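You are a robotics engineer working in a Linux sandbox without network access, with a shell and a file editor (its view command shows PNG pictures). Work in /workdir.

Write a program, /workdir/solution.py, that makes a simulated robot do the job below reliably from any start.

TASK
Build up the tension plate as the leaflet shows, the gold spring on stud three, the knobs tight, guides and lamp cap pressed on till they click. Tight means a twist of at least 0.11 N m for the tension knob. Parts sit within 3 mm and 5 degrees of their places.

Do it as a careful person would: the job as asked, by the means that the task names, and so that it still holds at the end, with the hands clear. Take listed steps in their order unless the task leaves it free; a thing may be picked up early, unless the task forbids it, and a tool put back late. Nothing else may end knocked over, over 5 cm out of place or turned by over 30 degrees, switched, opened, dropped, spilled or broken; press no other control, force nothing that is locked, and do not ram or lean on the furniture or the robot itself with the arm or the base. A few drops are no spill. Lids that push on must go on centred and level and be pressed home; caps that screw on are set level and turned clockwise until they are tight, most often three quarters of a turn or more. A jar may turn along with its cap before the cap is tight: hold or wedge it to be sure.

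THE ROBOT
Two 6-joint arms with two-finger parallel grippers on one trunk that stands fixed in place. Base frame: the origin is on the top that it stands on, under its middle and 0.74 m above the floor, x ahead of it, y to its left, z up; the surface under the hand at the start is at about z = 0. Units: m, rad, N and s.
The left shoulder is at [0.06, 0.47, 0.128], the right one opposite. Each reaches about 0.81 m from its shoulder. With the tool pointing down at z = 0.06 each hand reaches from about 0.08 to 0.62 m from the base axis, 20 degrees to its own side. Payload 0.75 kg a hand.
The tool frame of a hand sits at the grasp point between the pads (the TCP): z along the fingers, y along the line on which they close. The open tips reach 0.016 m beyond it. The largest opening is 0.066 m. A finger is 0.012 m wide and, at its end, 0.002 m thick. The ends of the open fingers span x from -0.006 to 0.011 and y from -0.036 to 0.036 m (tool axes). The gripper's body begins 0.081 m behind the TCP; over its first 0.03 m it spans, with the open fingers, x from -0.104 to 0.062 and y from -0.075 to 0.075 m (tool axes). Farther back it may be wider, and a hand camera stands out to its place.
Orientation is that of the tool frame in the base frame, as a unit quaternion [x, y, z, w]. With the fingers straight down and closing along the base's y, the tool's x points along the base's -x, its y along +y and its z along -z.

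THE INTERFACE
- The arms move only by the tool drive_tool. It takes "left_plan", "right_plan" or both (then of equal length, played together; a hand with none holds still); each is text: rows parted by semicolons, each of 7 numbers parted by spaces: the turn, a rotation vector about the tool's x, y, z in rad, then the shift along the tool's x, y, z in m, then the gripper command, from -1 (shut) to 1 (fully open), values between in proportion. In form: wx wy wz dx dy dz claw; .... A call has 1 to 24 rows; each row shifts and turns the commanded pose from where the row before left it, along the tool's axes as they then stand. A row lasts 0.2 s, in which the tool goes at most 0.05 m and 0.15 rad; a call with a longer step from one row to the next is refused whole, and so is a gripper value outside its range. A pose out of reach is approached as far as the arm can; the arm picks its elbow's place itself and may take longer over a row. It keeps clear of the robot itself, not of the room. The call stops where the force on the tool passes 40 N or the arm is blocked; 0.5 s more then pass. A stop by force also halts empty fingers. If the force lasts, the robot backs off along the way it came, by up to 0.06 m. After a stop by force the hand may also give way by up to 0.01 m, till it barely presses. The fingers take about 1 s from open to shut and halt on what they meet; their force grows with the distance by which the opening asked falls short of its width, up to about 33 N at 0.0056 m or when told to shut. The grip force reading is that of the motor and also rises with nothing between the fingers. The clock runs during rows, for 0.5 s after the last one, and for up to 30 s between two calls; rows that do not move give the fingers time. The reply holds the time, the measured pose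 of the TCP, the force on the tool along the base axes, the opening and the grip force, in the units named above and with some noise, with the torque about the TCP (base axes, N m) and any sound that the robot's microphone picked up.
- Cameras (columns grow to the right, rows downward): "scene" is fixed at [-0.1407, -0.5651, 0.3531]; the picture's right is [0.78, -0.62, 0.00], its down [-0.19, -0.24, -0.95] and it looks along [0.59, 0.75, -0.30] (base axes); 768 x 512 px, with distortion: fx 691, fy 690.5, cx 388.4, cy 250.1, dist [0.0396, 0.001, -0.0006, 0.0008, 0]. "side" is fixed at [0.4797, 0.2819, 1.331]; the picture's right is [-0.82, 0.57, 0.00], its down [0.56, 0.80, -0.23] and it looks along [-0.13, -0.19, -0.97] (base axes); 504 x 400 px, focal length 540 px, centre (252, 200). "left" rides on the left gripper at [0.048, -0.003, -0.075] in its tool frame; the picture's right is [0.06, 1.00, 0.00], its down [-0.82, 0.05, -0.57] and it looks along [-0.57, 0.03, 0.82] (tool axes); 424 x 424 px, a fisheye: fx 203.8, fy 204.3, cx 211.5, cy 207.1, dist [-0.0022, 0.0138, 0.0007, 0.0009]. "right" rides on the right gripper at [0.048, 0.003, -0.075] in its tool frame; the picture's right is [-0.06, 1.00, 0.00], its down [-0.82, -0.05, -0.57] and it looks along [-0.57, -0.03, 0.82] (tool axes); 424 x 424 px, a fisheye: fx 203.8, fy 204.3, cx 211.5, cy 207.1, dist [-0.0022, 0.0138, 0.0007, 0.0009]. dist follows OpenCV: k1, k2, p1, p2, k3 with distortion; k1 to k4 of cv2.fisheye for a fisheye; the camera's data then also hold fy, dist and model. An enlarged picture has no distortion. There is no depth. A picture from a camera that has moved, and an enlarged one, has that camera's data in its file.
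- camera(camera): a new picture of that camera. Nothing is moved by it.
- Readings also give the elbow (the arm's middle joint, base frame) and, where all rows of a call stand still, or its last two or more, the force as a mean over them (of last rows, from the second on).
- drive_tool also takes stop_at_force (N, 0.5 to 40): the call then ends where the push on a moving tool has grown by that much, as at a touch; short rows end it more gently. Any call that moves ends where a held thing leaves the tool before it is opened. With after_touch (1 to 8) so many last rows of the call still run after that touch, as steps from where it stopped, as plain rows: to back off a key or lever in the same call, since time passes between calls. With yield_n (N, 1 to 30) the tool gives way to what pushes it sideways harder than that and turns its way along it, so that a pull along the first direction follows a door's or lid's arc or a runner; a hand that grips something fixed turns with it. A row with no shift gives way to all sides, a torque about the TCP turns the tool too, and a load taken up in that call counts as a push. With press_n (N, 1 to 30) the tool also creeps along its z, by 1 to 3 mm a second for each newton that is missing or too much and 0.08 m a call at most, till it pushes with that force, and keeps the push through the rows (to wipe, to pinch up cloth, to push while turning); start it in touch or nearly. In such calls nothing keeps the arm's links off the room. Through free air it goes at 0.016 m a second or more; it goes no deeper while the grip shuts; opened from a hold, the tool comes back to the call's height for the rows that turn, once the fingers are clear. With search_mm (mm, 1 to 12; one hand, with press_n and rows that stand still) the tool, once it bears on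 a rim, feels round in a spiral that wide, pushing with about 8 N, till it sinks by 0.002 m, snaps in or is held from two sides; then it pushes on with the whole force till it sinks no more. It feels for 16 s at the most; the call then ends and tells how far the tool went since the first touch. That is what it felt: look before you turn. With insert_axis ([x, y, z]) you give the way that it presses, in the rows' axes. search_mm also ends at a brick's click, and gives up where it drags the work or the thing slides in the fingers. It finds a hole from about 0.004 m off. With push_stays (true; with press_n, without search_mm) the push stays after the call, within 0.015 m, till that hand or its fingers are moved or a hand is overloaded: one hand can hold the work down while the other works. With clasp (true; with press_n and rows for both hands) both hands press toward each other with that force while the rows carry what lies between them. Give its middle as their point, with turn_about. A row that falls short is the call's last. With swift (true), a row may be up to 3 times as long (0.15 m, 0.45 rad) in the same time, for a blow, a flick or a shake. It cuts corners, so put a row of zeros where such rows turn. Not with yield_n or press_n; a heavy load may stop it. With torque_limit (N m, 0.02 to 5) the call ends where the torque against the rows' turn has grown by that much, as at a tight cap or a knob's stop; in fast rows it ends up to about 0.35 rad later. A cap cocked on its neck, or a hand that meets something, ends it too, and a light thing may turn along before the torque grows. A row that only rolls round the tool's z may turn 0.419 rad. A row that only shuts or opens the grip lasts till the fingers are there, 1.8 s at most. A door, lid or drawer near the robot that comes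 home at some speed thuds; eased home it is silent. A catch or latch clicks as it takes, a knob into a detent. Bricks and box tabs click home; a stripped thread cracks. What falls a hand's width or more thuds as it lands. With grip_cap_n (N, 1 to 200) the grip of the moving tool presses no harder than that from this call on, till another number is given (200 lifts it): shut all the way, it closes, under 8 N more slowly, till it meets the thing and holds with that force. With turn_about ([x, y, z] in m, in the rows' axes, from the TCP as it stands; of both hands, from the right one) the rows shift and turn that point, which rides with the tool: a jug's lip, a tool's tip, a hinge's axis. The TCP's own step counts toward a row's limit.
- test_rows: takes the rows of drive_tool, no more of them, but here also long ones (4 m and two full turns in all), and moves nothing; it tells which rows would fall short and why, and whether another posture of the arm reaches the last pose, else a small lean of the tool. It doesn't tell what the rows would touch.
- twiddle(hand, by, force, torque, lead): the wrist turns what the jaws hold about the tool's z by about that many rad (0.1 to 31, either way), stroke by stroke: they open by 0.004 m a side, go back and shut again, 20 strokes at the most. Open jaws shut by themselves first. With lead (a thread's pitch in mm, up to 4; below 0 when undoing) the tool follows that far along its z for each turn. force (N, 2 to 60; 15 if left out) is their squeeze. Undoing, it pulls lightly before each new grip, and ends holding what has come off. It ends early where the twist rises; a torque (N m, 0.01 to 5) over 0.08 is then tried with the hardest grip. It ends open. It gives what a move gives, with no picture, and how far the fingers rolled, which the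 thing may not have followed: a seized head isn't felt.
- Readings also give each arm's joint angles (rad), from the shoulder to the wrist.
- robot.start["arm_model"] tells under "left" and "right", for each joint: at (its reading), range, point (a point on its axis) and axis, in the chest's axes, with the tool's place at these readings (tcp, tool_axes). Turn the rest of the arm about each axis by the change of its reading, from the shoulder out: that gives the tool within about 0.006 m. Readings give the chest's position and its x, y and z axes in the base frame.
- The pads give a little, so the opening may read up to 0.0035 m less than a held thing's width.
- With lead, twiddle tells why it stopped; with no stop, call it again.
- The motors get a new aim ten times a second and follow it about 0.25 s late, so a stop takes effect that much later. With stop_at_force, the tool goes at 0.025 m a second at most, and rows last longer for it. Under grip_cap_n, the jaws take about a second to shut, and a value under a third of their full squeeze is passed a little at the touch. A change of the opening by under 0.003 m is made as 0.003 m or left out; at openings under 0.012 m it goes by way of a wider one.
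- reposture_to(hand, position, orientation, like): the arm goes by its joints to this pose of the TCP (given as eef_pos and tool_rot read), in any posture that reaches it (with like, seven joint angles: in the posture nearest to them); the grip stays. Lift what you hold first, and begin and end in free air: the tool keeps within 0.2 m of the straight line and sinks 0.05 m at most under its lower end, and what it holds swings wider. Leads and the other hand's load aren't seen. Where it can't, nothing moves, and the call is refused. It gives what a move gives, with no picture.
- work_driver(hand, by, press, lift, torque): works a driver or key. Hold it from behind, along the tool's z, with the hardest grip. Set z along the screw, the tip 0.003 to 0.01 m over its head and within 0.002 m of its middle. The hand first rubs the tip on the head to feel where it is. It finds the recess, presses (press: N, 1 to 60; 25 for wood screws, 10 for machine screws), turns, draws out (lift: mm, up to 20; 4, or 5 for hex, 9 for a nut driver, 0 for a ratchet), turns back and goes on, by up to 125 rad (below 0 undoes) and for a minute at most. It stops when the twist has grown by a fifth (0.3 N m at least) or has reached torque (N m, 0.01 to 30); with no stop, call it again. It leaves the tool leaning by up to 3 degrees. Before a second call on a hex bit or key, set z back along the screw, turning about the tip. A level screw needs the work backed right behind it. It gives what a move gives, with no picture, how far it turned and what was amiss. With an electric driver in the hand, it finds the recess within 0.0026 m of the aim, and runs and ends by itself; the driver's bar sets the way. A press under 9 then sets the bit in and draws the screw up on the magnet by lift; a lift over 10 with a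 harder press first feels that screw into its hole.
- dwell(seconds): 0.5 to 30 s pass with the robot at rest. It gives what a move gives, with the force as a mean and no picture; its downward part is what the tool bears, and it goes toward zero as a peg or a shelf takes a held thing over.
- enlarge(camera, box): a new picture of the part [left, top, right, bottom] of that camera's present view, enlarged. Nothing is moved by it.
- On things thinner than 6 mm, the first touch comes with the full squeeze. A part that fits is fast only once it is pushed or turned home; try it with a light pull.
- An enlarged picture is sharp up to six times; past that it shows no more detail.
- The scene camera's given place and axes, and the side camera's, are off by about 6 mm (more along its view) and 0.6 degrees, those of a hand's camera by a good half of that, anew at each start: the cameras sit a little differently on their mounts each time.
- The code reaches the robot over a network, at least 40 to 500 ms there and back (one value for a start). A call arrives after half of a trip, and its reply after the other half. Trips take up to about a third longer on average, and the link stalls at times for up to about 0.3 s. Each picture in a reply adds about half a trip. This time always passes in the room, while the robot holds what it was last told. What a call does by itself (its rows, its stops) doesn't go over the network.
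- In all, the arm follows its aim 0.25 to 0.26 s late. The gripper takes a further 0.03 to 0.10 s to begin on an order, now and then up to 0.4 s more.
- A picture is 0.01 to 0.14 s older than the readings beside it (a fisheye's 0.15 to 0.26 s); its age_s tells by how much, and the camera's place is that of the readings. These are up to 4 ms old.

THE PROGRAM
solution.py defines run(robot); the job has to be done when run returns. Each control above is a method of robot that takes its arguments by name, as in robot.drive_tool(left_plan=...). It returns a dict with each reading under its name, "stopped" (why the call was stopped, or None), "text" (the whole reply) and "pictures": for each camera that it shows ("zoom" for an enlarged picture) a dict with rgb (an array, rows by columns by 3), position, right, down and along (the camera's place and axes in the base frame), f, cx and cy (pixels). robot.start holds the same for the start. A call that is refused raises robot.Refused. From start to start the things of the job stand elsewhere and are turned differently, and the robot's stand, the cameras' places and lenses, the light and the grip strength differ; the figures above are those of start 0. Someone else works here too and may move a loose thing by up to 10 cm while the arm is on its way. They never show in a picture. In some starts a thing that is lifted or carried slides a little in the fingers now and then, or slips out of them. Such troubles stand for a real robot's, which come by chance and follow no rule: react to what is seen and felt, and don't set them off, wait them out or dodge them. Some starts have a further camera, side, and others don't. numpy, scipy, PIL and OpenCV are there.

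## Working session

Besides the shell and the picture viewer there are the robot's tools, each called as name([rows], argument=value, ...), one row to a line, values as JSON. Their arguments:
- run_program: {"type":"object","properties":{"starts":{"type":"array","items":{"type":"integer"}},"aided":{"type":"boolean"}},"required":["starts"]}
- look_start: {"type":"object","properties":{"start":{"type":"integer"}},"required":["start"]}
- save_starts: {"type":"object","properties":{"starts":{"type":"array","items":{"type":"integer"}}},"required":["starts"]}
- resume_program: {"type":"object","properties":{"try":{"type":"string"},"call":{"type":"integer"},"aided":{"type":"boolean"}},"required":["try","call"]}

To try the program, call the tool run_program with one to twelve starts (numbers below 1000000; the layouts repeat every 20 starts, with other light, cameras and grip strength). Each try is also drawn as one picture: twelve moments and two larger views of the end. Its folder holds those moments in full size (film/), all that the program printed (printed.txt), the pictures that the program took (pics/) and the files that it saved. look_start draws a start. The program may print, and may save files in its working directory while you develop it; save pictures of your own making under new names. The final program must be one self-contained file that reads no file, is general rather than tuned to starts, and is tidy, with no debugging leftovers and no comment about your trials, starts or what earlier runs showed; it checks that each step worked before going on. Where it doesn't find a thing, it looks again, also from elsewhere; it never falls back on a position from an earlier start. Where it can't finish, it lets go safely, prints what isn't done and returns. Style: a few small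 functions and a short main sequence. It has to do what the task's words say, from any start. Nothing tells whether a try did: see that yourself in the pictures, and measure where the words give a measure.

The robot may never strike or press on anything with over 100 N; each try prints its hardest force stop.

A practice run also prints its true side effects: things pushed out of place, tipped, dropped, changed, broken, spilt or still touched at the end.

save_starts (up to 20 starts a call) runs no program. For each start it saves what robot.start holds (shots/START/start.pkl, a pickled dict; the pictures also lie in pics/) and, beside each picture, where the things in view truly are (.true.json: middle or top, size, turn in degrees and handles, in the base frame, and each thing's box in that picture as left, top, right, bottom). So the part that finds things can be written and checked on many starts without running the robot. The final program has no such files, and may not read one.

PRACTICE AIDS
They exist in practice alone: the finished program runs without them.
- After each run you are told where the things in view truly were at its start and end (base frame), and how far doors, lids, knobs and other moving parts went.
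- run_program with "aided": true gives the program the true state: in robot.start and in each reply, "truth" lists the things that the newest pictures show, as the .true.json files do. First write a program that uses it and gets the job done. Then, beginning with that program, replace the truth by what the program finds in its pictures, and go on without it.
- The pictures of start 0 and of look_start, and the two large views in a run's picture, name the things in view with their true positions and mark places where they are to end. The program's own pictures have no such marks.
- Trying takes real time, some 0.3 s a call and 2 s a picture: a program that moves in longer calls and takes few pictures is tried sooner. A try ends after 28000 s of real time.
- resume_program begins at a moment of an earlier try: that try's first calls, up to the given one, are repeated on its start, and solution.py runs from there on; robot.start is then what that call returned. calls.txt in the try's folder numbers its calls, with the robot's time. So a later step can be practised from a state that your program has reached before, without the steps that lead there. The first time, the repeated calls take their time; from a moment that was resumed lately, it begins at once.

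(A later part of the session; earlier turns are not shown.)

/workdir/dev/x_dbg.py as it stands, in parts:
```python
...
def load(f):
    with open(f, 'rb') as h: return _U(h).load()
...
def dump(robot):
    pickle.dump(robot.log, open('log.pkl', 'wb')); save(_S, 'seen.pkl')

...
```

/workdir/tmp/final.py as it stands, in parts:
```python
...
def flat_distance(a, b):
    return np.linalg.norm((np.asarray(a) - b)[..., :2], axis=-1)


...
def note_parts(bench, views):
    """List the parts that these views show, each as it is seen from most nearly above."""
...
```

View /workdir/tmp/o.png

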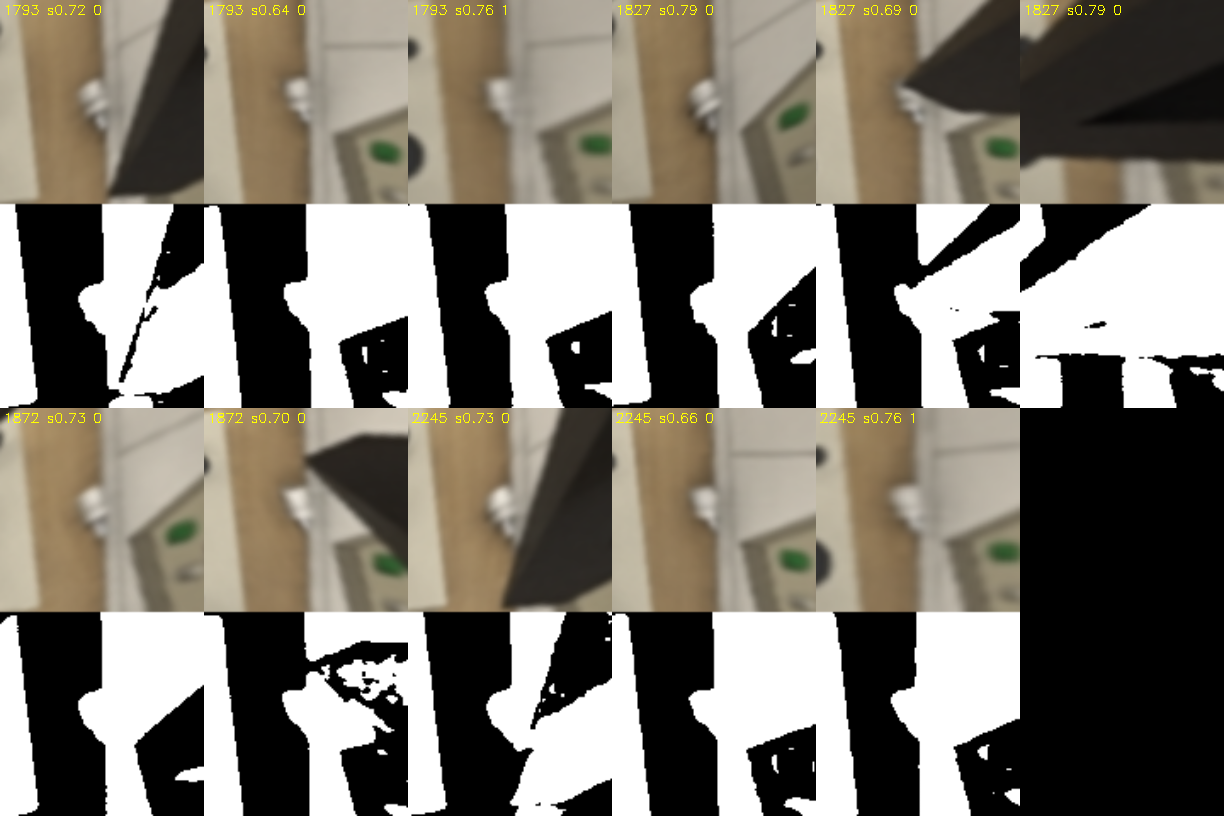

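```bash
cd /workdir && cat tmp/lib.py | head -20; cat > tmp/sv3.py <<'EOF'
# sv3.py globs: re-run note_parts on saved surveys, print differences to a baseline pickle
exec(open('tmp/lib.py').read())
def dbg(*a): pass
def dbg_save(*a): pass
out={}
for run in sorted(sum([glob.glob('runs/'+g) for g in sys.argv[2:]],[])):
    for n,tag,d in load(run+'/seen.pkl'):
        if tag=='survey':
            views,plate,fix,trays=d
            class B: pass
            b=B(); b.plate=plate; b.fixtures=lambda: fix; b.trays=trays
            note_parts(b,views); out[run[5:],n]=[(k.name,p) for k,p in b.loose]
if sys.argv[1]=='base': pickle.dump(out,open('tmp/svbase.pkl','wb'))
else:
    base=pickle.load(open('tmp/svbase.pkl','rb'))
    for key in out:
        d=lambda A,B:[f'{k}:{p[0]*1e3:.0f},{p[1]*1e3:.0f}' for k,p in A if not any(k==k2 and flat_distance(p,p2)<.008 for k2,p2 in B)]
        if d(out[key],base[key]) or d(base[key],out[key]): print(key,'new',d(out[key],base[key]),'lost',d(base[key],out[key]))
print(len(out))
EOF
time python3 tmp/sv3.py base '033_*' '034_*'
```

```text
import sys,glob; sys.path+=['/workdir/tmp']
for _f in sorted(glob.glob('/workdir/dev/[a-h]_*.py'))+['/workdir/dev/x_dbg.py']: exec(compile(open(_f).read(),_f,'exec'))
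from mont import mont
def bgr(v): return v.lens['rgb'][...,::-1].copy()
def dots(im,uv,c,r=1):
    for u in np.clip(uv,-999,1999): cv2.circle(im,(int(round(u[0]*8)),int(round(u[1]*8))),int(r*8),c,-1,cv2.LINE_AA,3)
def fix_white(D):
    for a in D['arms']:
        if hasattr(a,'white'): continue
        cs=[]
        for v in D['views']:
            if v.arm is not a: continue
            r,ok=v.plan(D['cal'].plate,np.arange(-.1,.1,.005),np.arange(-.05,.05,.005)); ok&=r.max(2)>90
            if ok.sum()>100: cs.append(np.median(r[ok],0))
        a.white=np.median(cs,0)
66
real	1m18.918s
user	1m18.969s
sys	0m2.893s
```

```bash
cd /workdir && for s in 305 314; do echo == $s; awk '/next thread guide in hole 2/{f=1} /next thread guide in hole 3/{f=0} f' runs/034_start$s/dbg.txt | cut -c1-150 | grep -v 'plate \[' | grep -v 'tone\|fits\|inspect\|touch\|gate' | head -42; done; echo == 307;  awk '/next thread guide in hole 2/{f=1} /next thread guide in hole 3/{f=0} f' runs/034_start307/dbg.txt | cut -c1-150 | grep -B4 -A6 TROUBLE
```

```text
== 305
[1120 2287] DONE; next thread guide in hole 2 real 3451 cpu 88
[1128 2306] measured thread guide spot [470.47 -53.26  13.  ] middle [468.75 -51.65  12.87] axis [ 0.7  -0.71 -0.  ] 0.75
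[1128 2306]  route 5.3 right -90 left 0 least 5.3
[1130 2312]   grasp right lean 15 stretch 0.537 moved [-0.24  0.16 -0.15] 0.51
[1134 2318]    at [ 2.25  2.78 12.58] STOP
[1139 2325]    at [ 1.71  2.08 13.16] STOP
[1139 2325] TROUBLE thread guide in hole 2 the fingers did not get round the thread guide 
[1184 2413] parts 7 cap:217,83 guide:174,168 guide:260,-567 guide:260,-599 guide:469,-52 spring:366,263 guide:260,-397
[1191 2427] measured thread guide spot [174.09 168.23  13.  ] middle [173.37 170.22   6.56] axis [-0.65 -0.76 -0.  ] 0.69
[1191 2427]  route 13.7 right -70 left 0 least 0.1
[1195 2445]  relay 12 7.1 left 0 -90 [-0.5   0.87  0.    0.15 -0.04  0.01]
[1199 2460]   grasp left lean 0 stretch 0.329 moved [ 0.87 -0.07 -0.24] 0.7
[1204 2467]    at [-0.84 -0.69  3.52] STOP
[1209 2474]    at [-0.78 -0.69  3.56] STOP
[1209 2474] TROUBLE thread guide in hole 2 the fingers did not get round the thread guide 
[1254 2562] parts 5 cap:216,84 guide:173,171 guide:261,-567 guide:469,-54 guide:261,-597
[1260 2574] measured thread guide spot [ 260.79 -566.6    13.  ] middle [ 258.06 -573.64    4.94] axis [ 1.   -0.01  0.  ] 0.34
[1267 2589] measured thread guide spot [ 260.79 -597.39   13.  ] middle [ 257.61 -593.63    2.54] axis [ 0.01  1.   -0.  ] 0.24
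[1274 2607] measured thread guide spot [469.21 -53.81  13.  ] middle [469.09 -51.71  12.61] axis [ 0.7  -0.71 -0.  ] 0.7
[1274 2607]  route 83.5 right -100 left 0 least 23.8
[1276 2613]  relay 12 34.1 right 2 75 [-0.5   0.87  0.    0.32 -0.21  0.01]
[1280 2628]   grasp right lean 21 stretch 0.54 moved [-0.25  0.05  0.3 ] 0.81
[1286 2637]    at [-0.25 -0.74 -2.1 ] False
[1289 2641]    load thread guide [-21.05  -0.17  18.31] change [ 1.28 -0.17 -1.24 -0.32 -0.84 -0.  ] 0.51 0.0113
[1303 2677] measured thread guide spot [ 319.33 -200.19    6.68] middle [ 320.13 -199.26    7.77] axis [-0.49  0.87  0.  ] 0.74
[1303 2677]  route 0.1 right -90 left 0 least 0.1
[1307 2690]   grasp right lean 0 stretch 0.384 moved [-0.22 -0.17  0.02] 0.69
[1312 2697]    at [-0.19  0.02  0.16] False
[1315 2702]    load thread guide [ 4.78  0.07 11.57] change [-0.1   0.07  0.19 -0.27  0.23  0.  ] 0.49 0.0047
[1318 2709]    load thread guide [ 6.59  0.02 12.75] change [ 1.2  -0.05 -1.8   0.62 -0.17  0.  ] 0.34 0.0047
[1323 2719]    offered [-2.23 -0.82  2.66 -0.68 -0.15  0.  ] 0.8
[1325 2725]   grasp left lean 18 stretch 0.491 moved [-0.51  0.68  0.03] 0.85
[1330 2732]    at [0.42 0.15 0.06] False
[1336 2748]    load thread guide [ 3.11  0.27 29.5 ] change [-0.29  0.27 -0.16 -0.15 -0.46  0.  ] 0.54 0.0113
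[1336 2748]   insert left cost 0.6 stretch 0.498 lean 2
[1342 2758]    load thread guide [ 3.13  0.35 29.53] change [-0.02  0.08 -0.03 -0.01  0.04  0.  ] 0.57 0.0113
[1347 2767]    felt [1.   5.42 0.15] []
[1358 2782]    down [ 0.19  0.4  -5.85] of 9.2 [-3.4, 4.5, 11.8] []
[1359 2784]    press 8 [426.82 181.51  21.05] [ 0.5  -0.6   7.4  -0.17 -0.08 -0.02] []
[1360 2786]    press 13 [426.68 181.37  20.17] [ 1.3  -0.4  12.4  -0.06 -0.02 -0.08] ['heard: snap']
== 314
[1189 2334] DONE; next thread guide in hole 2 real 3155 cpu 96
[1197 2353] measured thread guide spot [186.5  -60.02  13.  ] middle [188.05 -58.94   8.48] axis [-1.   -0.03 -0.  ] 0.38
[1197 2353]  route 0.1 right -90 left 0 least 0.1
[1201 2370]   grasp right lean 0 stretch 0.443 moved [-0.06  0.04 -0.3 ] 0.49
[1207 2378]    at [0.85 0.14 1.64] False
[1210 2383]    load thread guide [ 4.11  0.22 14.08] change [ 0.51  0.22 -0.85 -0.26 -0.36 -0.  ] 0.33 0.0046
[1212 2388]    load thread guide [ 0.28  0.24 11.72] change [-2.31  0.    3.87 -0.12 -0.02 -0.  ] 0.31 0.0046
[1217 2398]    offered [ 1.59 -0.56  0.97  0.11  0.61  0.  ] 0.42
[1219 2403]   grasp left lean 17 stretch 0.497 moved [ 0.63 -3.34 -0.19] 0.44
[1224 2410]    at [-0.07 -0.48 -0.39] False
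[1230 2425]    load thread guide [ 3.74 -0.12 29.61] change [-0.67 -0.12 -0.38  0.52 -1.16  0.  ] 0.33 0.0114
[1230 2425]   insert left cost 1.2 stretch 0.451 lean 3
[1235 2430]    load thread guide [ 3.76 -0.25 29.63] change [-0.01 -0.13 -0.02  0.04 -0.23  0.  ] 0.29 0.0114
[1240 2437]    felt [ 1.57 -1.37  3.74] []
[1249 2450]    down [ 0.96 -0.77 -0.71] of 9.2 [-0.3, 0.3, 9.7] []
[1250 2452]    down [ 0.96 -0.77 -0.71] of 9.2 [-0.2, -0.5, 6.7] []
[1252 2471]   insert left cost 1.2 stretch 0.462 lean 2
[1258 2483]    load thread guide [-1.34  0.07 31.65] change [ 3.64  0.28  1.52 -0.58  1.09  0.  ] 0.34 0.0114
[1263 2491]    felt [-1.12  4.51  5.56] []
[1274 2506]    down [15.61  3.03 -6.02] of 9.2 [14.4, 1.3, 22.9] []
[1275 2508]    press 8 [324.08 117.37  23.16] [ 2.4  -2.4   5.3   0.05  0.03  0.  ] []
[1276 2510]    press 13 [324.31 117.3   22.87] [-0.8  -0.3  12.8   0.09  0.23 -0.02] []
[1277 2512]    press 18 [324.37 117.22  22.79] [ 1.8  -0.7  16.8  -0.09  0.11 -0.07] []
[1278 2513]    press 23 [324.9  117.62  21.31] [ 0.4   0.6  21.3  -0.02  0.12 -0.05] []
[1279 2515]    press 28 [325.   117.61  21.22] [ 0.8  -1.7  29.1   0.01  0.15 -0.02] []
[1280 2517]    press 32 [325.02 117.66  21.23] [ 2.3  -2.2  29.7   0.01  0.19 -0.05] []
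[1281 2519]    press 36 [325.33 117.76  20.83] [ 2.5  -1.3  30.7   0.    0.22 -0.08] []
[1282 2521]    press 40 [327.01 118.33  16.23] [ 3.2  -4.7  33.1  -0.1   0.21 -0.02] []
[1292 2536] TROUBLE thread guide in hole 2 the thread guide is not in its place 
[1339 2632] parts 3 guide:240,-148 cap:227,117 spring:322,122
[1345 2642] measured thread guide spot [ 240.26 -147.56   13.  ] middle [ 242.6  -147.09   13.84] axis [-1.   -0.04  0.  ] 0.59
[1345 2642]  route 12.0 right -110 left 0 least 1.0
[1347 2649]  relay 11 8.0 right 1 -90 [-0.5   0.87  0.    0.33 -0.18  0.01]
[1351 2665]   grasp right lean 0 stretch 0.382 moved [ 0.07 -0.22 -0.23] 0.62
[1357 2673]    at [ 0.47 -0.17  0.24] False
[1360 2678]    load thread guide [16.9   0.13 12.15] change [ 0.19  0.13 -0.38 -0.16  0.18  0.  ] 0.47 0.0114
[1371 2699] measured thread guide spot [ 324.1  -169.65   28.36] middle [ 323.56 -169.49   28.73] axis [-0.5   0.87  0.  ] 0.68
[1371 2699]  route 1.0 right -90 left 0 least 1.0
[1375 2715]   grasp right lean 0 stretch 0.413 moved [-0.1   0.01 -0.2 ] 0.59
[1381 2723]    at [ 0.07 -1.23 -0.74] False
[1384 2727]    load thread guide [ 4.82  0.17 10.7 ] change [ 0.38  0.17 -0.59 -0.28  0.03  0.  ] 0.44 0.0046
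[1386 2733]    load thread guide [ 5.26  0.21 10.94] change [ 0.25  0.04 -0.43  0.05 -0.45  0.  ] 0.35 0.0046
== 307
[1278 2754]    at [ 0.25 -0.2   0.02] False
[1284 2769]    load thread guide [ 2.66 -0.13 29.42] change [ 0.14 -0.13  0.04  0.54 -0.73  0.  ] 0.62 0.0115
[1284 2769]   insert left cost 1.0 stretch 0.53 lean 2
[1287 2779]    plate [ 0.26  0.21  0.27 -0.01  1.25  2.83] [0.3  1.   0.2  0.51] 1.0
[1287 2779] TROUBLE thread guide in hole 2 the plate is no longer where it was 
[1291 2792]    whole plate [-0.71  0.58  0.32 -4.74 -3.67  0.47] [1.   0.97 1.   0.76]
[1297 2814]    touch [141.27 132.94  -1.39] [-0.4, 0.7, 0.6] STOP
[1298 2816]    touch [141.71 132.4   -1.75] [0.0, -0.7, -0.1] STOP
[1304 2829]    plate [ 0.66  0.37 -0.4   1.74  0.37 -0.45] [0.81 1.   0.34 0.51] 0.78
[1307 2832]    plate [ 0.26 -0.6   0.02  2.11  4.5   0.12] [1.   0.73 0.72 1.  ] 0.46
[1307 2832]   inspect thread guide left [ 2.52  2.46  3.02 -0.35  0.46 -0.  ] 0.07
```

```bash
cd /workdir && wc -l dev/*.py && cat dev/g_hand.py
```

```text
    99 dev/a_geom.py
   322 dev/b_arm.py
   139 dev/c_fit.py
   115 dev/d_calib.py
   310 dev/e_parts.py
    11 dev/exp1.py
    57 dev/exp10.py
    16 dev/exp11.py
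    37 dev/exp2.py
    13 dev/exp3.py
    27 dev/exp4.py
    65 dev/exp5.py
    43 dev/exp6.py
    11 dev/exp7.py
    22 dev/exp8.py
    25 dev/exp9.py
   225 dev/f_plan.py
   228 dev/g_hand.py
   333 dev/h_job.py
    61 dev/kin0.py
   107 dev/kin1.py
    16 dev/vis0.py
    59 dev/vis1.py
    87 dev/x_dbg.py
    42 dev/y_chaos.py
    16 dev/y_exp.py
  2486 total
# ---------------------------------------------------------------- finding things

def note_parts(bench, views):
    """List the parts that these views show, each as it is seen from most nearly above."""
    bench.loose, spotted = [], [part for view in views for part in spot_parts(view, bench.plate, bench.fixtures())]
    for kind, place, slant in sorted(spotted, key=lambda part: part[2]):
        known = any((k.colour == kind.colour or slant > .6) and flat_distance(place, p) < .012 + .02 * slant for k, p in bench.loose)
        if not known and slant < .75 and 0 < place[0] < .6 and abs(place[1]) < .6:
            bench.loose.append((kind, place))
    dbg_save('survey', (views, bench.plate, bench.fixtures(), bench.trays))
    dbg('parts', len(bench.loose), ' '.join(f'{k.name.split()[k is not GOLD]}:{p[0] * 1e3:.0f},{p[1] * 1e3:.0f}' for k, p in bench.loose))


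def note_trays(bench):
    """Where the two trays and their pegs are, told from the rows of parts that stand on them."""
    bench.pegs = [place for kind, place in bench.loose if kind not in (GUIDE, CAP)]
    for kinds in (((DISC,), (SEAT,)), (SPRINGS, (KNOB,))):
        rows = [[place for kind, place in bench.loose if kind in row] for row in kinds]
        if all(rows):
            middle, outer = (np.median(row, axis=0) for row in rows)
            bench.trays.append(frame(rot(UP * np.arctan2(*(outer - middle)[1::-1])), [*middle[:2], TRAY_TOP]))


def survey(bench):
    """List the loose parts anew, each time looking from other places."""
    aside = next(bench.asides)
    note_parts(bench, [view for arm in bench.arms for view in sweep(bench.use(arm), aside)])


def look_round(arm, T, place, count=2, after=lambda: None):
    """Close pictures of a place from several sides, by rolls of the wrist about the pose T."""
    arm.claw, views = 1., []
    arm.travel(T @ frame(rot(-1.3 * UP)))
    for k in range(count):
        if k:
            arm.must(arm.roll(2.6 / (count - 1)))
        views.append(arm.look(cube(place, .022)))
        after()
    return views


def measure(bench, kind, place):
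    """The pose of a loose part of this kind at about this place, or None if there is none."""
    try:
        arm, T = bench.pivot(place, .095, 1.3, 10)
    except Trouble:
        return None
    views = look_round(arm, T, place, 3)
    pose, share = locate_part(views, kind, place)
    fitted = pose[2, 2] > .99 and any(step.kind is kind and flat_distance(carry(bench.plate, step.site), pose[:3, 3]) < .007 for step in STEPS)
    dbg('measured', kind.name, 'spot', place * 1e3, 'middle', carry(pose, kind.middle) * 1e3, 'axis', pose[:3, 2], round(share, 2))
    dbg_save('measure', (views, kind, place, pose))
    return pose if share > .35 and not fitted and looks_like(views, kind, pose) else None


def find(bench, kind, near):
    """The pose of a loose part of this kind. If none is where it was seen, the bench is searched again,
    and then anything of its colour is looked at closely."""
    def order(part):
        snagged = any(flat_distance(part[1], snag) < .03 for snag in bench.snags)
        return flat_distance(part[1], near) + snagged + 2 * (part[0] is not kind)

    for search in range(3):
        if search:
            survey(bench)
        for part in sorted((part for part in bench.loose if part[0] is kind or search and part[0].colour == kind.colour), key=order):
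            pose = measure(bench, kind, part[1])
            if pose is not None or part[0] is kind:
                bench.loose = [other for other in bench.loose if other is not part]
            if pose is not None:
                bench.loose = [(k, p) for k, p in bench.loose if k.colour != kind.colour or flat_distance(p, carry(pose, kind.middle)) > .016]
                return pose
    raise Trouble(f'no {kind.name} was found')


def move_plate(bench, P):
    """Take P as the plate's pose. Its tilt is known better from before, unless it has clearly changed."""
    if angle(P[:3, 2], bench.plate[:3, 2]) < .004:
        P = frame(rot(UP * (heading(P) - heading(bench.plate))) @ bench.plate[:3, :3], P[:3, 3])
    bench.plate = P


def refit_plate(bench, arm):
    """Measure the plate anew from where the hand is, so that both are known in the same terms."""
    expected = rim_in_view(arm, bench.plate, [arm.pose])[0]
    if expected > .35:
        view = arm.look()
        T, _, sides = fit_plate(view, bench.plate, spread((.005, .005, .001), (.003, .003, .03)), (6, 4, 3, 2, 1.5, 1.5))
        dbg('   plate', gap(bench.plate, view.eye @ T) * 1e3, sides, round(expected, 2))
        if min(sides[::2].max(), sides[1::2].max()) < max(.17, .33 * expected):
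            raise Trouble('the plate is no longer where it was')
        move_plate(bench, view.eye @ T)


def follow_plate(bench, arm):
    """Look at the whole plate from afar, in case it was moved. Tells how far it was."""
    before, options = bench.plate, [arm.q]
    for attempt in range(6):
        options = viewpoints(arm, bench.plate) or options
        arm.travel(arm.fk(options[attempt * len(options) // 6]))
        view = arm.look()
        _, guess = search_plate(view, bench.plate[:3, 3], .14, heading(before) + np.arange(-1.5, 1.51, .04))
        for start in (bench.plate, guess):
            T, _, sides = fit_plate(view, start, spread((.02, .02, .002), (.01, .01, .07)))
            dbg('   whole plate', gap(before, view.eye @ T) * 1e3, sides)
            if sides.min() > .3 and sides.mean() > .6:
                move_plate(bench, view.eye @ T)
                return flat_distance(carry(before, RIM), carry(bench.plate, RIM)).max()
        move_plate(bench, guess)
    bench.plate = before
    raise Trouble('the plate can not be found again')


# ---------------------------------------------------------------- handling parts

def holds(arm, kind):
    return .002 < arm.reading('opening') < max(2 * kind.radius, kind.height) + .003


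def check_load(arm, kind):
    """Measure how the part lies in the fingers, and tell whether the picture showed that. It is trouble if it is gone."""
    view = arm.look(cube(carry(arm.pose @ arm.load, kind.middle), .018))
    load, share = locate_load(view, kind, arm.load, arm.reading('opening'))
    dbg('   load', kind.name, load[:3, 3] * 1e3, 'change', gap(arm.load, load) * [1e3, 1e3, 1e3, 57, 57, 57], round(share, 2), arm.reading('opening'))
    dbg_save('load', (view, kind, view.tool @ arm.load, view.tool @ load))
    if not holds(arm, kind):
        raise Trouble(f'the {kind.name} is not held')
    if share > .25:
        arm.load = load
    return share > .18


def approach(arm, kind, pose, T, way, opening):
    """Come along `way` to the tool pose T, corrected by a last look at the part.
    Gives the part's pose, or None if the fingers meet something on the way."""
    arm.claw = opening / .033 - 1
    arm.travel(frame(p=-.03 * way) @ T)
    view = arm.look(cube(carry(pose, kind.middle), .02))
    by, share = track_part(view, kind, pose)
    dbg('  grasp', arm.side, 'lean', round(np.degrees(lean(T))), 'stretch', round(np.linalg.norm(arm.wrist(T)), 3), 'moved', by * 1e3, round(share, 2))
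    dbg_save('grasp', (view, kind, pose, frame(p=by) @ pose))
    if share < .2:
        raise Trouble(f'the {kind.name} is no longer where it was')
    goal = carry(T, GRIP) + by
    for _ in range(2):
        met = arm.close_in(GRIP, goal, (18, 11, 6, 2, 0, 0), 12, way)
        dbg('   at', (carry(arm.pose, GRIP) - goal) * 1e3, met and 'STOP')
        if not met or (goal - carry(arm.pose, GRIP)) @ way < .0028 - min(kind.hold, 0):
            return frame(p=by) @ pose
    return None


def shut_on(arm, kind, pose):
    """Shut the fingers on a part, which the pads centre and square up. Tells whether they hold it."""
    arm.set_jaws(0, 20 if kind is WASHER else 200)
    if not holds(arm, kind):
        return False
    load = inv(arm.pose) @ pose
    endwise = abs(load[1, 2]) > .7
    axis = unit(load[:3, 2] * ([0, 1, 0] if endwise else [1, kind.height < kind.radius, 1]))
    across = unit(np.cross(UP if endwise else [0, 1, 0], axis))
    R = np.c_[across, np.cross(axis, across), axis]
    arm.load = frame(R, carry(load, kind.middle) * [1, 0, 1] - R @ kind.middle)
    return True


def pick(bench, arm, kind, pose, row):
    """Take up a resting part with one of the grips in this row."""
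    options, opening = [(poses, opening) for block, opening in grips(kind, pose) for poses in block][row]
    T = bench.easiest(bench.use(arm), options, bench.crowding(options, opening))
    seen = approach(arm, kind, pose, T, -UP, opening)
    if seen is None or not shut_on(arm, kind, seen):
        bench.snags += list(carry(arm.pose, GRIP + np.outer([-1, 1], [0, opening / 2 + .002, 0])) + .002 * UP)
        raise Trouble(f'the fingers did not get round the {kind.name}')
    arm.withdraw(UP * .05)
    check_load(arm, kind)


def release(arm, way=UP):
    arm.load = None
    arm.set_jaws(arm.reading('opening') + .016)
    arm.withdraw(way * .05)


def set_down(bench, arm, kind, stage):
    """Lower the held part to about this pose until it rests on the wood, and let go."""
    T = bench.easiest(arm, stage @ SPINS @ inv(arm.load))
    arm.travel(raised(T, .03))
    for _ in range(5):
        height = arm.pose[2, 3]
        left = height - T[2, 3] + .012
        stopped = arm.shift(-UP * left, rows=int(left / .003) + 1, stop_at_force=5)
        dbg('   touch', (arm.pose @ arm.load)[:3, 3] * 1e3, arm.reading('ft_force'), stopped and 'STOP')
        if not stopped or height - arm.pose[2, 3] < .002:
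            break
    bench.loose.append((kind, carry(arm.pose @ arm.load, kind.middle)))
    release(arm)


def put_away(bench, arm, kind):
    """Set the held part down on the nearest thing to hand that is bare wood."""
    options = stages(kind, free_spots(bench, arm), [UP, -UP] + LYING[::4])
    if not options:
        raise Trouble(f'there is no room to put the {kind.name} down')
    set_down(bench, arm, kind, min(options, key=lambda stage: bench.cost(arm, stage @ SPINS @ inv(arm.load)).min()))


def hand_over(giver, taker, kind, pitch):
    """Pass the part to the other hand, which takes it by its upper end."""
    G, hold = meeting(giver, taker, kind, pitch)
    giver.move(raised(giver.pose, .2 - giver.pose[2, 3]), G)
    check_load(giver, kind)
    pose = giver.pose @ giver.load
    T = pose @ hold @ frame(p=-.09 * UP)
    T = T @ frame(rot(-UP * (taker.rough_postures(T[None]) * taker.mirror)[0, 5]))
    views = look_round(taker, T, carry(pose, kind.middle))
    seen, share = match_part(*outlined(views, kind, carry(pose, kind.middle)), [pose], np.full(3, .006), tilt=(.03, .03))
    dbg('   offered', gap(pose, seen) * [1e3, 1e3, 1e3, 57, 57, 57], round(share, 2))
    dbg_save('offer', (views, kind, pose, seen))
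    if share > .22:
        seen = approach(taker, kind, seen, seen @ hold, (seen @ hold)[:3, 2], kind.opening)
    if share <= .22 or seen is None or not shut_on(taker, kind, seen):
        raise Trouble(f'the {kind.name} could not be passed to the other hand')
    release(giver, -giver.pose[:3, 2])
    giver.park()
    check_load(taker, kind)
```

```bash
cd /workdir && cat dev/h_job.py
```

```text
# ---------------------------------------------------------------- the job

# A step puts a part on a site of the plate. Heights above the plate: foot is where the part's lower end comes to rest
# when it is set on, gate where that end meets the stud or hole, floor the lowest that the fingertips may go.
Step = namedtuple('Step', 'name kind site foot gate floor')
STEPS = [Step(f'{kind.name} on stud {n + 1}', kind, STUDS[n], foot, STUD_HEIGHT, floor)
         for kinds, foot, floor in (([WASHER] * 3, 0, .0008), ([DISC] * 3, .004, .0008), ([SEAT] * 3, .012, .0128),
                                    ([SPRING, SPRING, GOLD], .014, .0215), ([KNOB] * 3, .038, 0))
         for n, kind in enumerate(kinds)]
STEPS += [Step(f'{GUIDE.name} in hole {n + 1}', GUIDE, HOLES[n], -.01, 0, .001) for n in range(3)]
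STEPS += [Step(CAP.name, CAP, LAMP, 0, .01, .001)]
PUSH_FITS = (GUIDE, CAP)
THREAD, PITCH = .006, .001  # how far a knob goes down its stud, in all and by one turn
STROKE = 5.4                # how far the wrist turns a knob at a time


def above(bench, step, height):
    """The pose at this height over the step's site."""
    return bench.plate @ frame(p=step.site + UP * height)


def fetch(bench, step):
    """Get a part for this step into the hand that will fit it, by way of the bench or the other hand if need be."""
    kind, goal = step.kind, above(bench, step, step.foot)
    near = goal[:3, 3]
    for relays in range(3):
        pose = find(bench, kind, near)
        take = grip_costs(bench, kind, pose)
        put = grip_costs(bench, kind, goal, step.gate + .016 - step.foot) + POOR_VIEW
        way, stage = route(bench, kind, take, put, is_upright(pose)), None
        dbg(' route', round(way.cost, 1), way.picker.side, DEGREES[way.grip], way.fitter.side, DEGREES[way.pitch], 'least', round(take.min() + put.min(), 1))
        if way.cost > take.min() + put.min() + RELAY_COST + 3 + 10 * relays:
            spots = free_spots(bench, bench.arms[take.min(1).argmin()])
            way, stage = min([(way, None)] + relay(bench, kind, pose, take, put, spots), key=lambda option: option[0].cost)
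            dbg(' relay', len(spots), round(way.cost, 1), way.picker.side, way.grip // 72, DEGREES[way.grip % 72], stage is not None and stage[:3, 2:].T.ravel())
        if way.cost == np.inf:
            break
        pick(bench, way.picker, kind, pose, way.grip)
        if way.fitter is not way.picker:
            hand_over(way.picker, way.fitter, kind, way.pitch)
        if stage is None:
            return way.fitter
        set_down(bench, way.fitter, kind, stage)
        near = stage[:3, 3]
    raise Trouble(f'the {kind.name} is out of reach')


def feel_foot(arm, gate):
    """Touch down beside the opening. The height of the touch tells how far the part is along the camera's line of
    sight, which a picture does not."""
    foot = arm.load[:3, 3]
    arm.close_in(foot, gate + .0045 * arm.pose[:3, 1], (11, 7, 4, 2), 8)
    arm.creep(4, -UP)
    held = arm.pose @ arm.load
    error, sight = held[2, 3] - gate[2], held[:3, 3] - (arm.pose @ arm.mount)[:3, 3]
    dbg('   felt', (held[:3, 3] - gate) * 1e3, extra(arm))
    if abs(error) < .0045:
        arm.load = inv(arm.pose) @ frame(p=-sight * error / sight[2]) @ held
    arm.withdraw(UP * .016)


def lower(bench, arm, step):
    """Lower the held part onto its stud or into its hole, feeling for the way in if need be. Tells whether it is in."""
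    def is_in():
        dbg('   down', (carry(arm.pose, foot) - gate) * 1e3, 'of', round(depth * 1e3, 1), arm.reading('ft_force'), extra(arm))
        return (carry(arm.pose, foot) - gate) @ down > (.002 if shallow else .005)

    gate, down = above(bench, step, step.gate)[:3, 3], -bench.plate[:3, 2]
    shallow = step.kind in (KNOB, GUIDE)
    if shallow:
        feel_foot(arm, gate)
    foot = arm.load[:3, 3]
    fingers = lowest_tip(arm.pose, step.kind.opening) - carry(arm.pose, foot)[2]
    depth = step.gate - max(step.foot + .0008, step.floor - fingers)
    gaps = [-mm for mm in (2, 5, 9, 16, 24, 31, 36) if mm < depth * 1000 - 2] + [-depth * 1000] * 2
    arm.close_in(foot, gate, (11, 8, 6, 4, 2, 1), way=down)
    dbg('   gate', (carry(arm.pose, foot) - gate) * 1e3, 'tilt', (arm.pose @ arm.load)[:2, 2] * 57)
    arm.close_in(foot, gate, gaps, 8, down)
    for search in ({}, {'search_mm': 3}):
        if is_in():
            return True
        arm.creep(6, down, **search)
        if not shallow:
            arm.close_in(foot, gate, gaps, 8, down)
    return is_in()


def press(arm, point, free, floor):
    """Bear down at a point of the tool frame, harder and harder, until there is a click or the fingertips reach this height."""
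    clicks = arm.clicks
    for force in (8, 13, 18, 23, 28, 32, 36, 40, 45):
        if arm.clicks > clicks or carry(arm.pose, GRIP)[2] < floor or arm.bear(force, point, free):
            break
        dbg('   press', force, carry(arm.pose, point) * 1e3, arm.wrench - free, extra(arm))
    arm.bear(0, point, free)


def hover(bench, arm, step):
    """Hold the part just over its site, turned so that the arm is at ease and the camera sees the plate's rim."""
    def options(height):
        return above(bench, step, height) @ SPINS @ inv(arm.load)

    over = options(step.gate + .016)
    cost = bench.cost(arm, options(step.foot)) + bench.cost(arm, over)
    spin = (cost + 8 * np.maximum(.8 - rim_in_view(arm, bench.plate, over), 0)).argmin()
    if cost[spin] == np.inf:
        raise Trouble(f'the {step.kind.name} can not be brought to its place')
    dbg('  insert', arm.side, 'cost', round(cost[spin], 1), 'stretch', round(np.linalg.norm(arm.wrist(over[spin])), 3), 'lean', round(np.degrees(lean(over[spin]))))
    bench.use(arm).travel(options(STUD_HEIGHT + .018)[spin])
    refit_plate(bench, arm)
    if step.gate < STUD_HEIGHT:
        arm.move(options(step.gate + .018)[spin])
        refit_plate(bench, arm)


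def insert(bench, arm, step, again):
    """Set the held part on its site, push it home if it is a push fit, and let go.
    The first time, it goes ahead only if the camera shows how the part lies in the fingers."""
    for _ in range(2):
        hover(bench, arm, step)
        if not (check_load(arm, step.kind) or again):
            raise Trouble(f'the {step.kind.name} has shifted in the fingers')
        free, upright = arm.wrench, angle((arm.pose @ arm.load)[:3, 2], bench.plate[:3, 2]) < .12
        if upright and lower(bench, arm, step):
            if step.kind in PUSH_FITS and not arm.clicks:
                press(arm, arm.load[:3, 3], free, above(bench, step, step.floor)[2, 3])
            elif arm.wrench[2] - free[2] > 4:
                arm.bear(0, arm.load[:3, 3], free)
            return release(arm)
        arm.withdraw(UP * .02)
    raise Trouble(f'the {step.kind.name} would not go on')


def inspect(bench, step):
    """How far above the step's foot height its part sits, or None if it isn't there."""
    kind = step.kind
    place = above(bench, step, step.foot + kind.height / 2)[:3, 3]
    arm, T = bench.pivot(place, .095, 1.3, 10)
    views = look_round(arm, T, place, 2, lambda: refit_plate(bench, arm))
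    pose = above(bench, step, step.foot)
    if kind in SPRINGS:
        dbg('  inspect', kind.name, np.array([coil_texture(view, pose) for view in views]) * 100)
        dbg_save('inspect', (views, kind, pose, pose))
        return 0. if shows_coils(views, pose) else None
    seen, share = match_part(views, kind, [raised(pose, by) for by in np.linspace(-.006, .006, 5)], np.full(3, .002))
    dbg('  inspect', kind.name, arm.side, gap(pose, seen) * [1e3, 1e3, 1e3, 57, 57, 57], round(share, 2))
    dbg_save('inspect', (views, kind, pose, seen))
    return gap(pose, seen)[2] if share > .33 else None


def pull_tight(arm):
    """Turn the knob on with the full grip, a little at a time, bearing down to keep the plate from turning along.
    Tells whether the twist grew to well over 0.11 N m."""
    arm.must(arm.roll(.1))
    friction, twists = max(arm.wrench[5], .03), [0.]
    arm.set_jaws(0)
    arm.bear(7, GRIP, arm.wrench)
    while min(twists[-2:]) < .17 and len(twists) < (24 if max(twists) > .07 else 7):
        arm.must(arm.roll(.05))
        twists.append(arm.wrench[5] - friction)
    dbg('   twist', round(friction, 2), np.array(twists))
    return min(twists[-2:]) >= .17


def centre_on_knob(arm, goal):
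    """Bring the open fingers round the knob, with the wrist's axis on its stud."""
    axis = UP * GRIP[2]
    miss = carry(arm.pose, axis) - goal
    if np.hypot(*miss[:2]) > .002 or abs(miss[2]) > .003:
        if miss[2] < .01:
            arm.withdraw(UP * .014)
        arm.close_in(axis, goal, (20, 12, 8, 5, 2, 0, 0), 12)
        dbg('    centred', miss * 1e3, (carry(arm.pose, axis) - goal) * 1e3)
        if carry(arm.pose, axis)[2] > goal[2] + .005:
            raise Trouble('the fingers do not get round the knob')


def tighten(bench, step, rise):
    """Screw the knob down stroke by stroke with a light grip, and pull it tight once it gets stiff."""
    arm, T = bench.pivot(above(bench, step, step.foot + KNOB.hold)[:3, 3], GRIP[2], STROKE / 2, 100)
    dbg('  tighten', arm.side, 'lean', round(np.degrees(lean(T)), 1), 'stretch', round(np.linalg.norm(arm.wrist(T)), 3))
    arm.claw = KNOB.opening / .033 - 1
    arm.travel(raised(T, .035))
    refit_plate(bench, arm)
    middle, stiff = arm.read[5], False
    for stroke in range(20):
        arm.must(arm.roll((middle - arm.read[5]) * arm.mirror[5] - STROKE / 2))
        centre_on_knob(arm, above(bench, step, step.foot + KNOB.hold + max(rise, -THREAD))[:3, 3])
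        if stiff and pull_tight(arm):
            return release(arm)
        if not .018 < arm.set_jaws(0, 12) < .028:
            raise Trouble('the knob is not on its stud')
        wound, span = arm.read[5], (middle - arm.read[5]) * arm.mirror[5] + STROKE / 2
        stiff = arm.roll(span, .3, span * PITCH / 2 / np.pi, torque_limit=.12) or rise < -THREAD - .001
        rise -= abs(arm.read[5] - wound) * PITCH / 2 / np.pi
        dbg('   stroke', stroke, 'rise', round(rise * 1e3, 1), 'q6', round(arm.read[5], 2), arm.wrench, arm.reading('opening'), str(stiff)[:70])
        arm.set_jaws(KNOB.opening)
    raise Trouble('the knob does not get tight')


def press_home(bench, step):
    """Press on the part's top with the shut fingers, until it clicks."""
    def top():
        return above(bench, step, step.foot + step.kind.height)[:3, 3]

    poses = frame(p=top()) @ SPINS @ PITCHES[:, None] @ frame(p=-GRIP)
    arm = bench.use(min(bench.arms, key=lambda arm: (bench.cost(arm, poses) + 20 * lean(poses)).min()))
    arm.claw = -1.
    arm.travel(raised(bench.easiest(arm, poses, 20 * lean(poses)), .035))
    refit_plate(bench, arm)
    arm.close_in(GRIP, top(), (22, 16, 12), 10)
    free = arm.wrench
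    arm.close_in(GRIP, top(), (9, 7, 5, 3, 1, -1), 5)
    dbg('   top', arm.side, 'lean', round(np.degrees(lean(arm.pose))), (carry(arm.pose, GRIP) - top()) * 1e3, arm.wrench - free)
    press(arm, GRIP, free, top()[2] - .004)
    arm.withdraw(UP * .05)


def clicked_home(bench, rise):
    return rise is not None and rise < .0035 and any(arm.clicks for arm in bench.arms)


def fasten(bench, step, rise):
    """Make a part fast that has been set on and sits this far above its foot height, and see that it is."""
    if step.kind is KNOB:
        tighten(bench, step, rise)
        rise = inspect(bench, step)
        done = rise is not None and rise < -THREAD / 2
    elif step.kind in PUSH_FITS:
        if not clicked_home(bench, rise):
            press_home(bench, step)
            rise = inspect(bench, step)
        done = clicked_home(bench, rise) or rise is not None and rise < .0007
    else:
        done = rise < .0028
    if not done:
        raise Trouble(f'the {step.kind.name} does not sit home')


def clear_hands(bench):
    """Take both hands off the work; one that still holds a part keeps it. Gives that arm, if there is one."""
    for arm in bench.arms:
        if arm.reading('opening') < .002:
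            arm.load = None
    holder = next((arm for arm in bench.arms if arm.load is not None), None)
    for arm in sorted(bench.arms, key=lambda arm: arm is holder):
        if arm is not holder:
            arm.load = None
            if arm.claw == -1 and arm.reading('opening') > .002:
                arm.set_jaws(arm.reading('opening') + .01)
        if arm.pose[2, 3] < SAFE or arm is not holder and abs(arm.pose[1, 3]) < .2:
            arm.withdraw(.05 * (UP if arm.pose[2, 3] < SAFE else -arm.pose[:3, 2]))
        if arm is not holder:
            arm.park()
    return holder


def recover(bench, step):
    """Get back to a known state after trouble. Gives an arm that can go on with the part it holds, if there is one."""
    holder = clear_hands(bench)
    moved = follow_plate(bench, bench.use(holder or bench.arms[0]))
    if holder and moved < .005:
        put_away(bench, holder, step.kind)
    return holder if moved >= .005 else None


def carry_out(bench, step, again):
    """Do one step. When it is tried again, it goes on from whatever state it was left in."""
    arm = recover(bench, step) if again else None
    rise = inspect(bench, step) if again and not arm else None
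    if rise is None:
        if again and not arm:
            survey(bench)
        for hand in bench.arms:
            hand.clicks = 0
        insert(bench, arm or fetch(bench, step), step, again)
        rise = inspect(bench, step)
    if rise is None:
        raise Trouble(f'the {step.kind.name} is not in its place')
    fasten(bench, step, rise)
    bench.done.append(step)


def prepare(bench):
    """Find the plate and the parts, and calibrate both arms on the plate."""
    views, aside = [], next(bench.asides)
    for arm in bench.arms:
        arm.offset, arm.mount = np.zeros(6), arm.given_mount
        arm.park()
    for arm in bench.arms[::-1]:
        views += sweep(bench.use(arm), aside)
        if arm.mount is arm.given_mount:
            raise Trouble('the fingertips could not be seen')
    calibration = Calibration(bench.arms, find_plate(bench, views))
    for arm in bench.arms:
        calibration.extend(bench.use(arm))
    bench.plate = calibration.plate
    note_parts(bench, views)
    note_trays(bench)
    dbg('plate', bench.plate[:3, 3] * 1e3, 'heading', round(np.degrees(heading(bench.plate)), 1), 'tilt', bench.plate[:2, 2] * 57, 'misfit', np.square(calibration.misses(calibration.x)).sum(1).round())


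def wind_up(bench, kind):
    """Put down a part that is still held and take both hands out of the way."""
    holder = clear_hands(bench)
    if holder:
        put_away(bench, holder, kind)
        holder.park()


def persist(name, tries, action):
    """Try an action until it goes through without trouble; it is told whether it is being tried again."""
    for attempt in range(tries):
        try:
            action(attempt > 0)
            return True
        except Exception as trouble:
            print(f'{name}: {trouble}')
            dbg('TROUBLE', name, trouble, '' if isinstance(trouble, Trouble) else 'BUG ' + __import__('traceback').format_exc())
    return False


def run(robot):
    robot = dbg_start(robot)
    bench, steps = Bench(robot), list(STEPS)
    if persist('looking round', 3, lambda again: prepare(bench)):
        while steps and persist(steps[0].name, 8, lambda again: carry_out(bench, steps[0], again)):
            print('done:', steps.pop(0).name)
            dbg_step(bench, steps)
    persist('clearing the hands', 3, lambda again: wind_up(bench, steps and steps[0].kind))
    for step in steps:
        print('NOT DONE:', step.name)
    dbg_step(bench, steps)
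```

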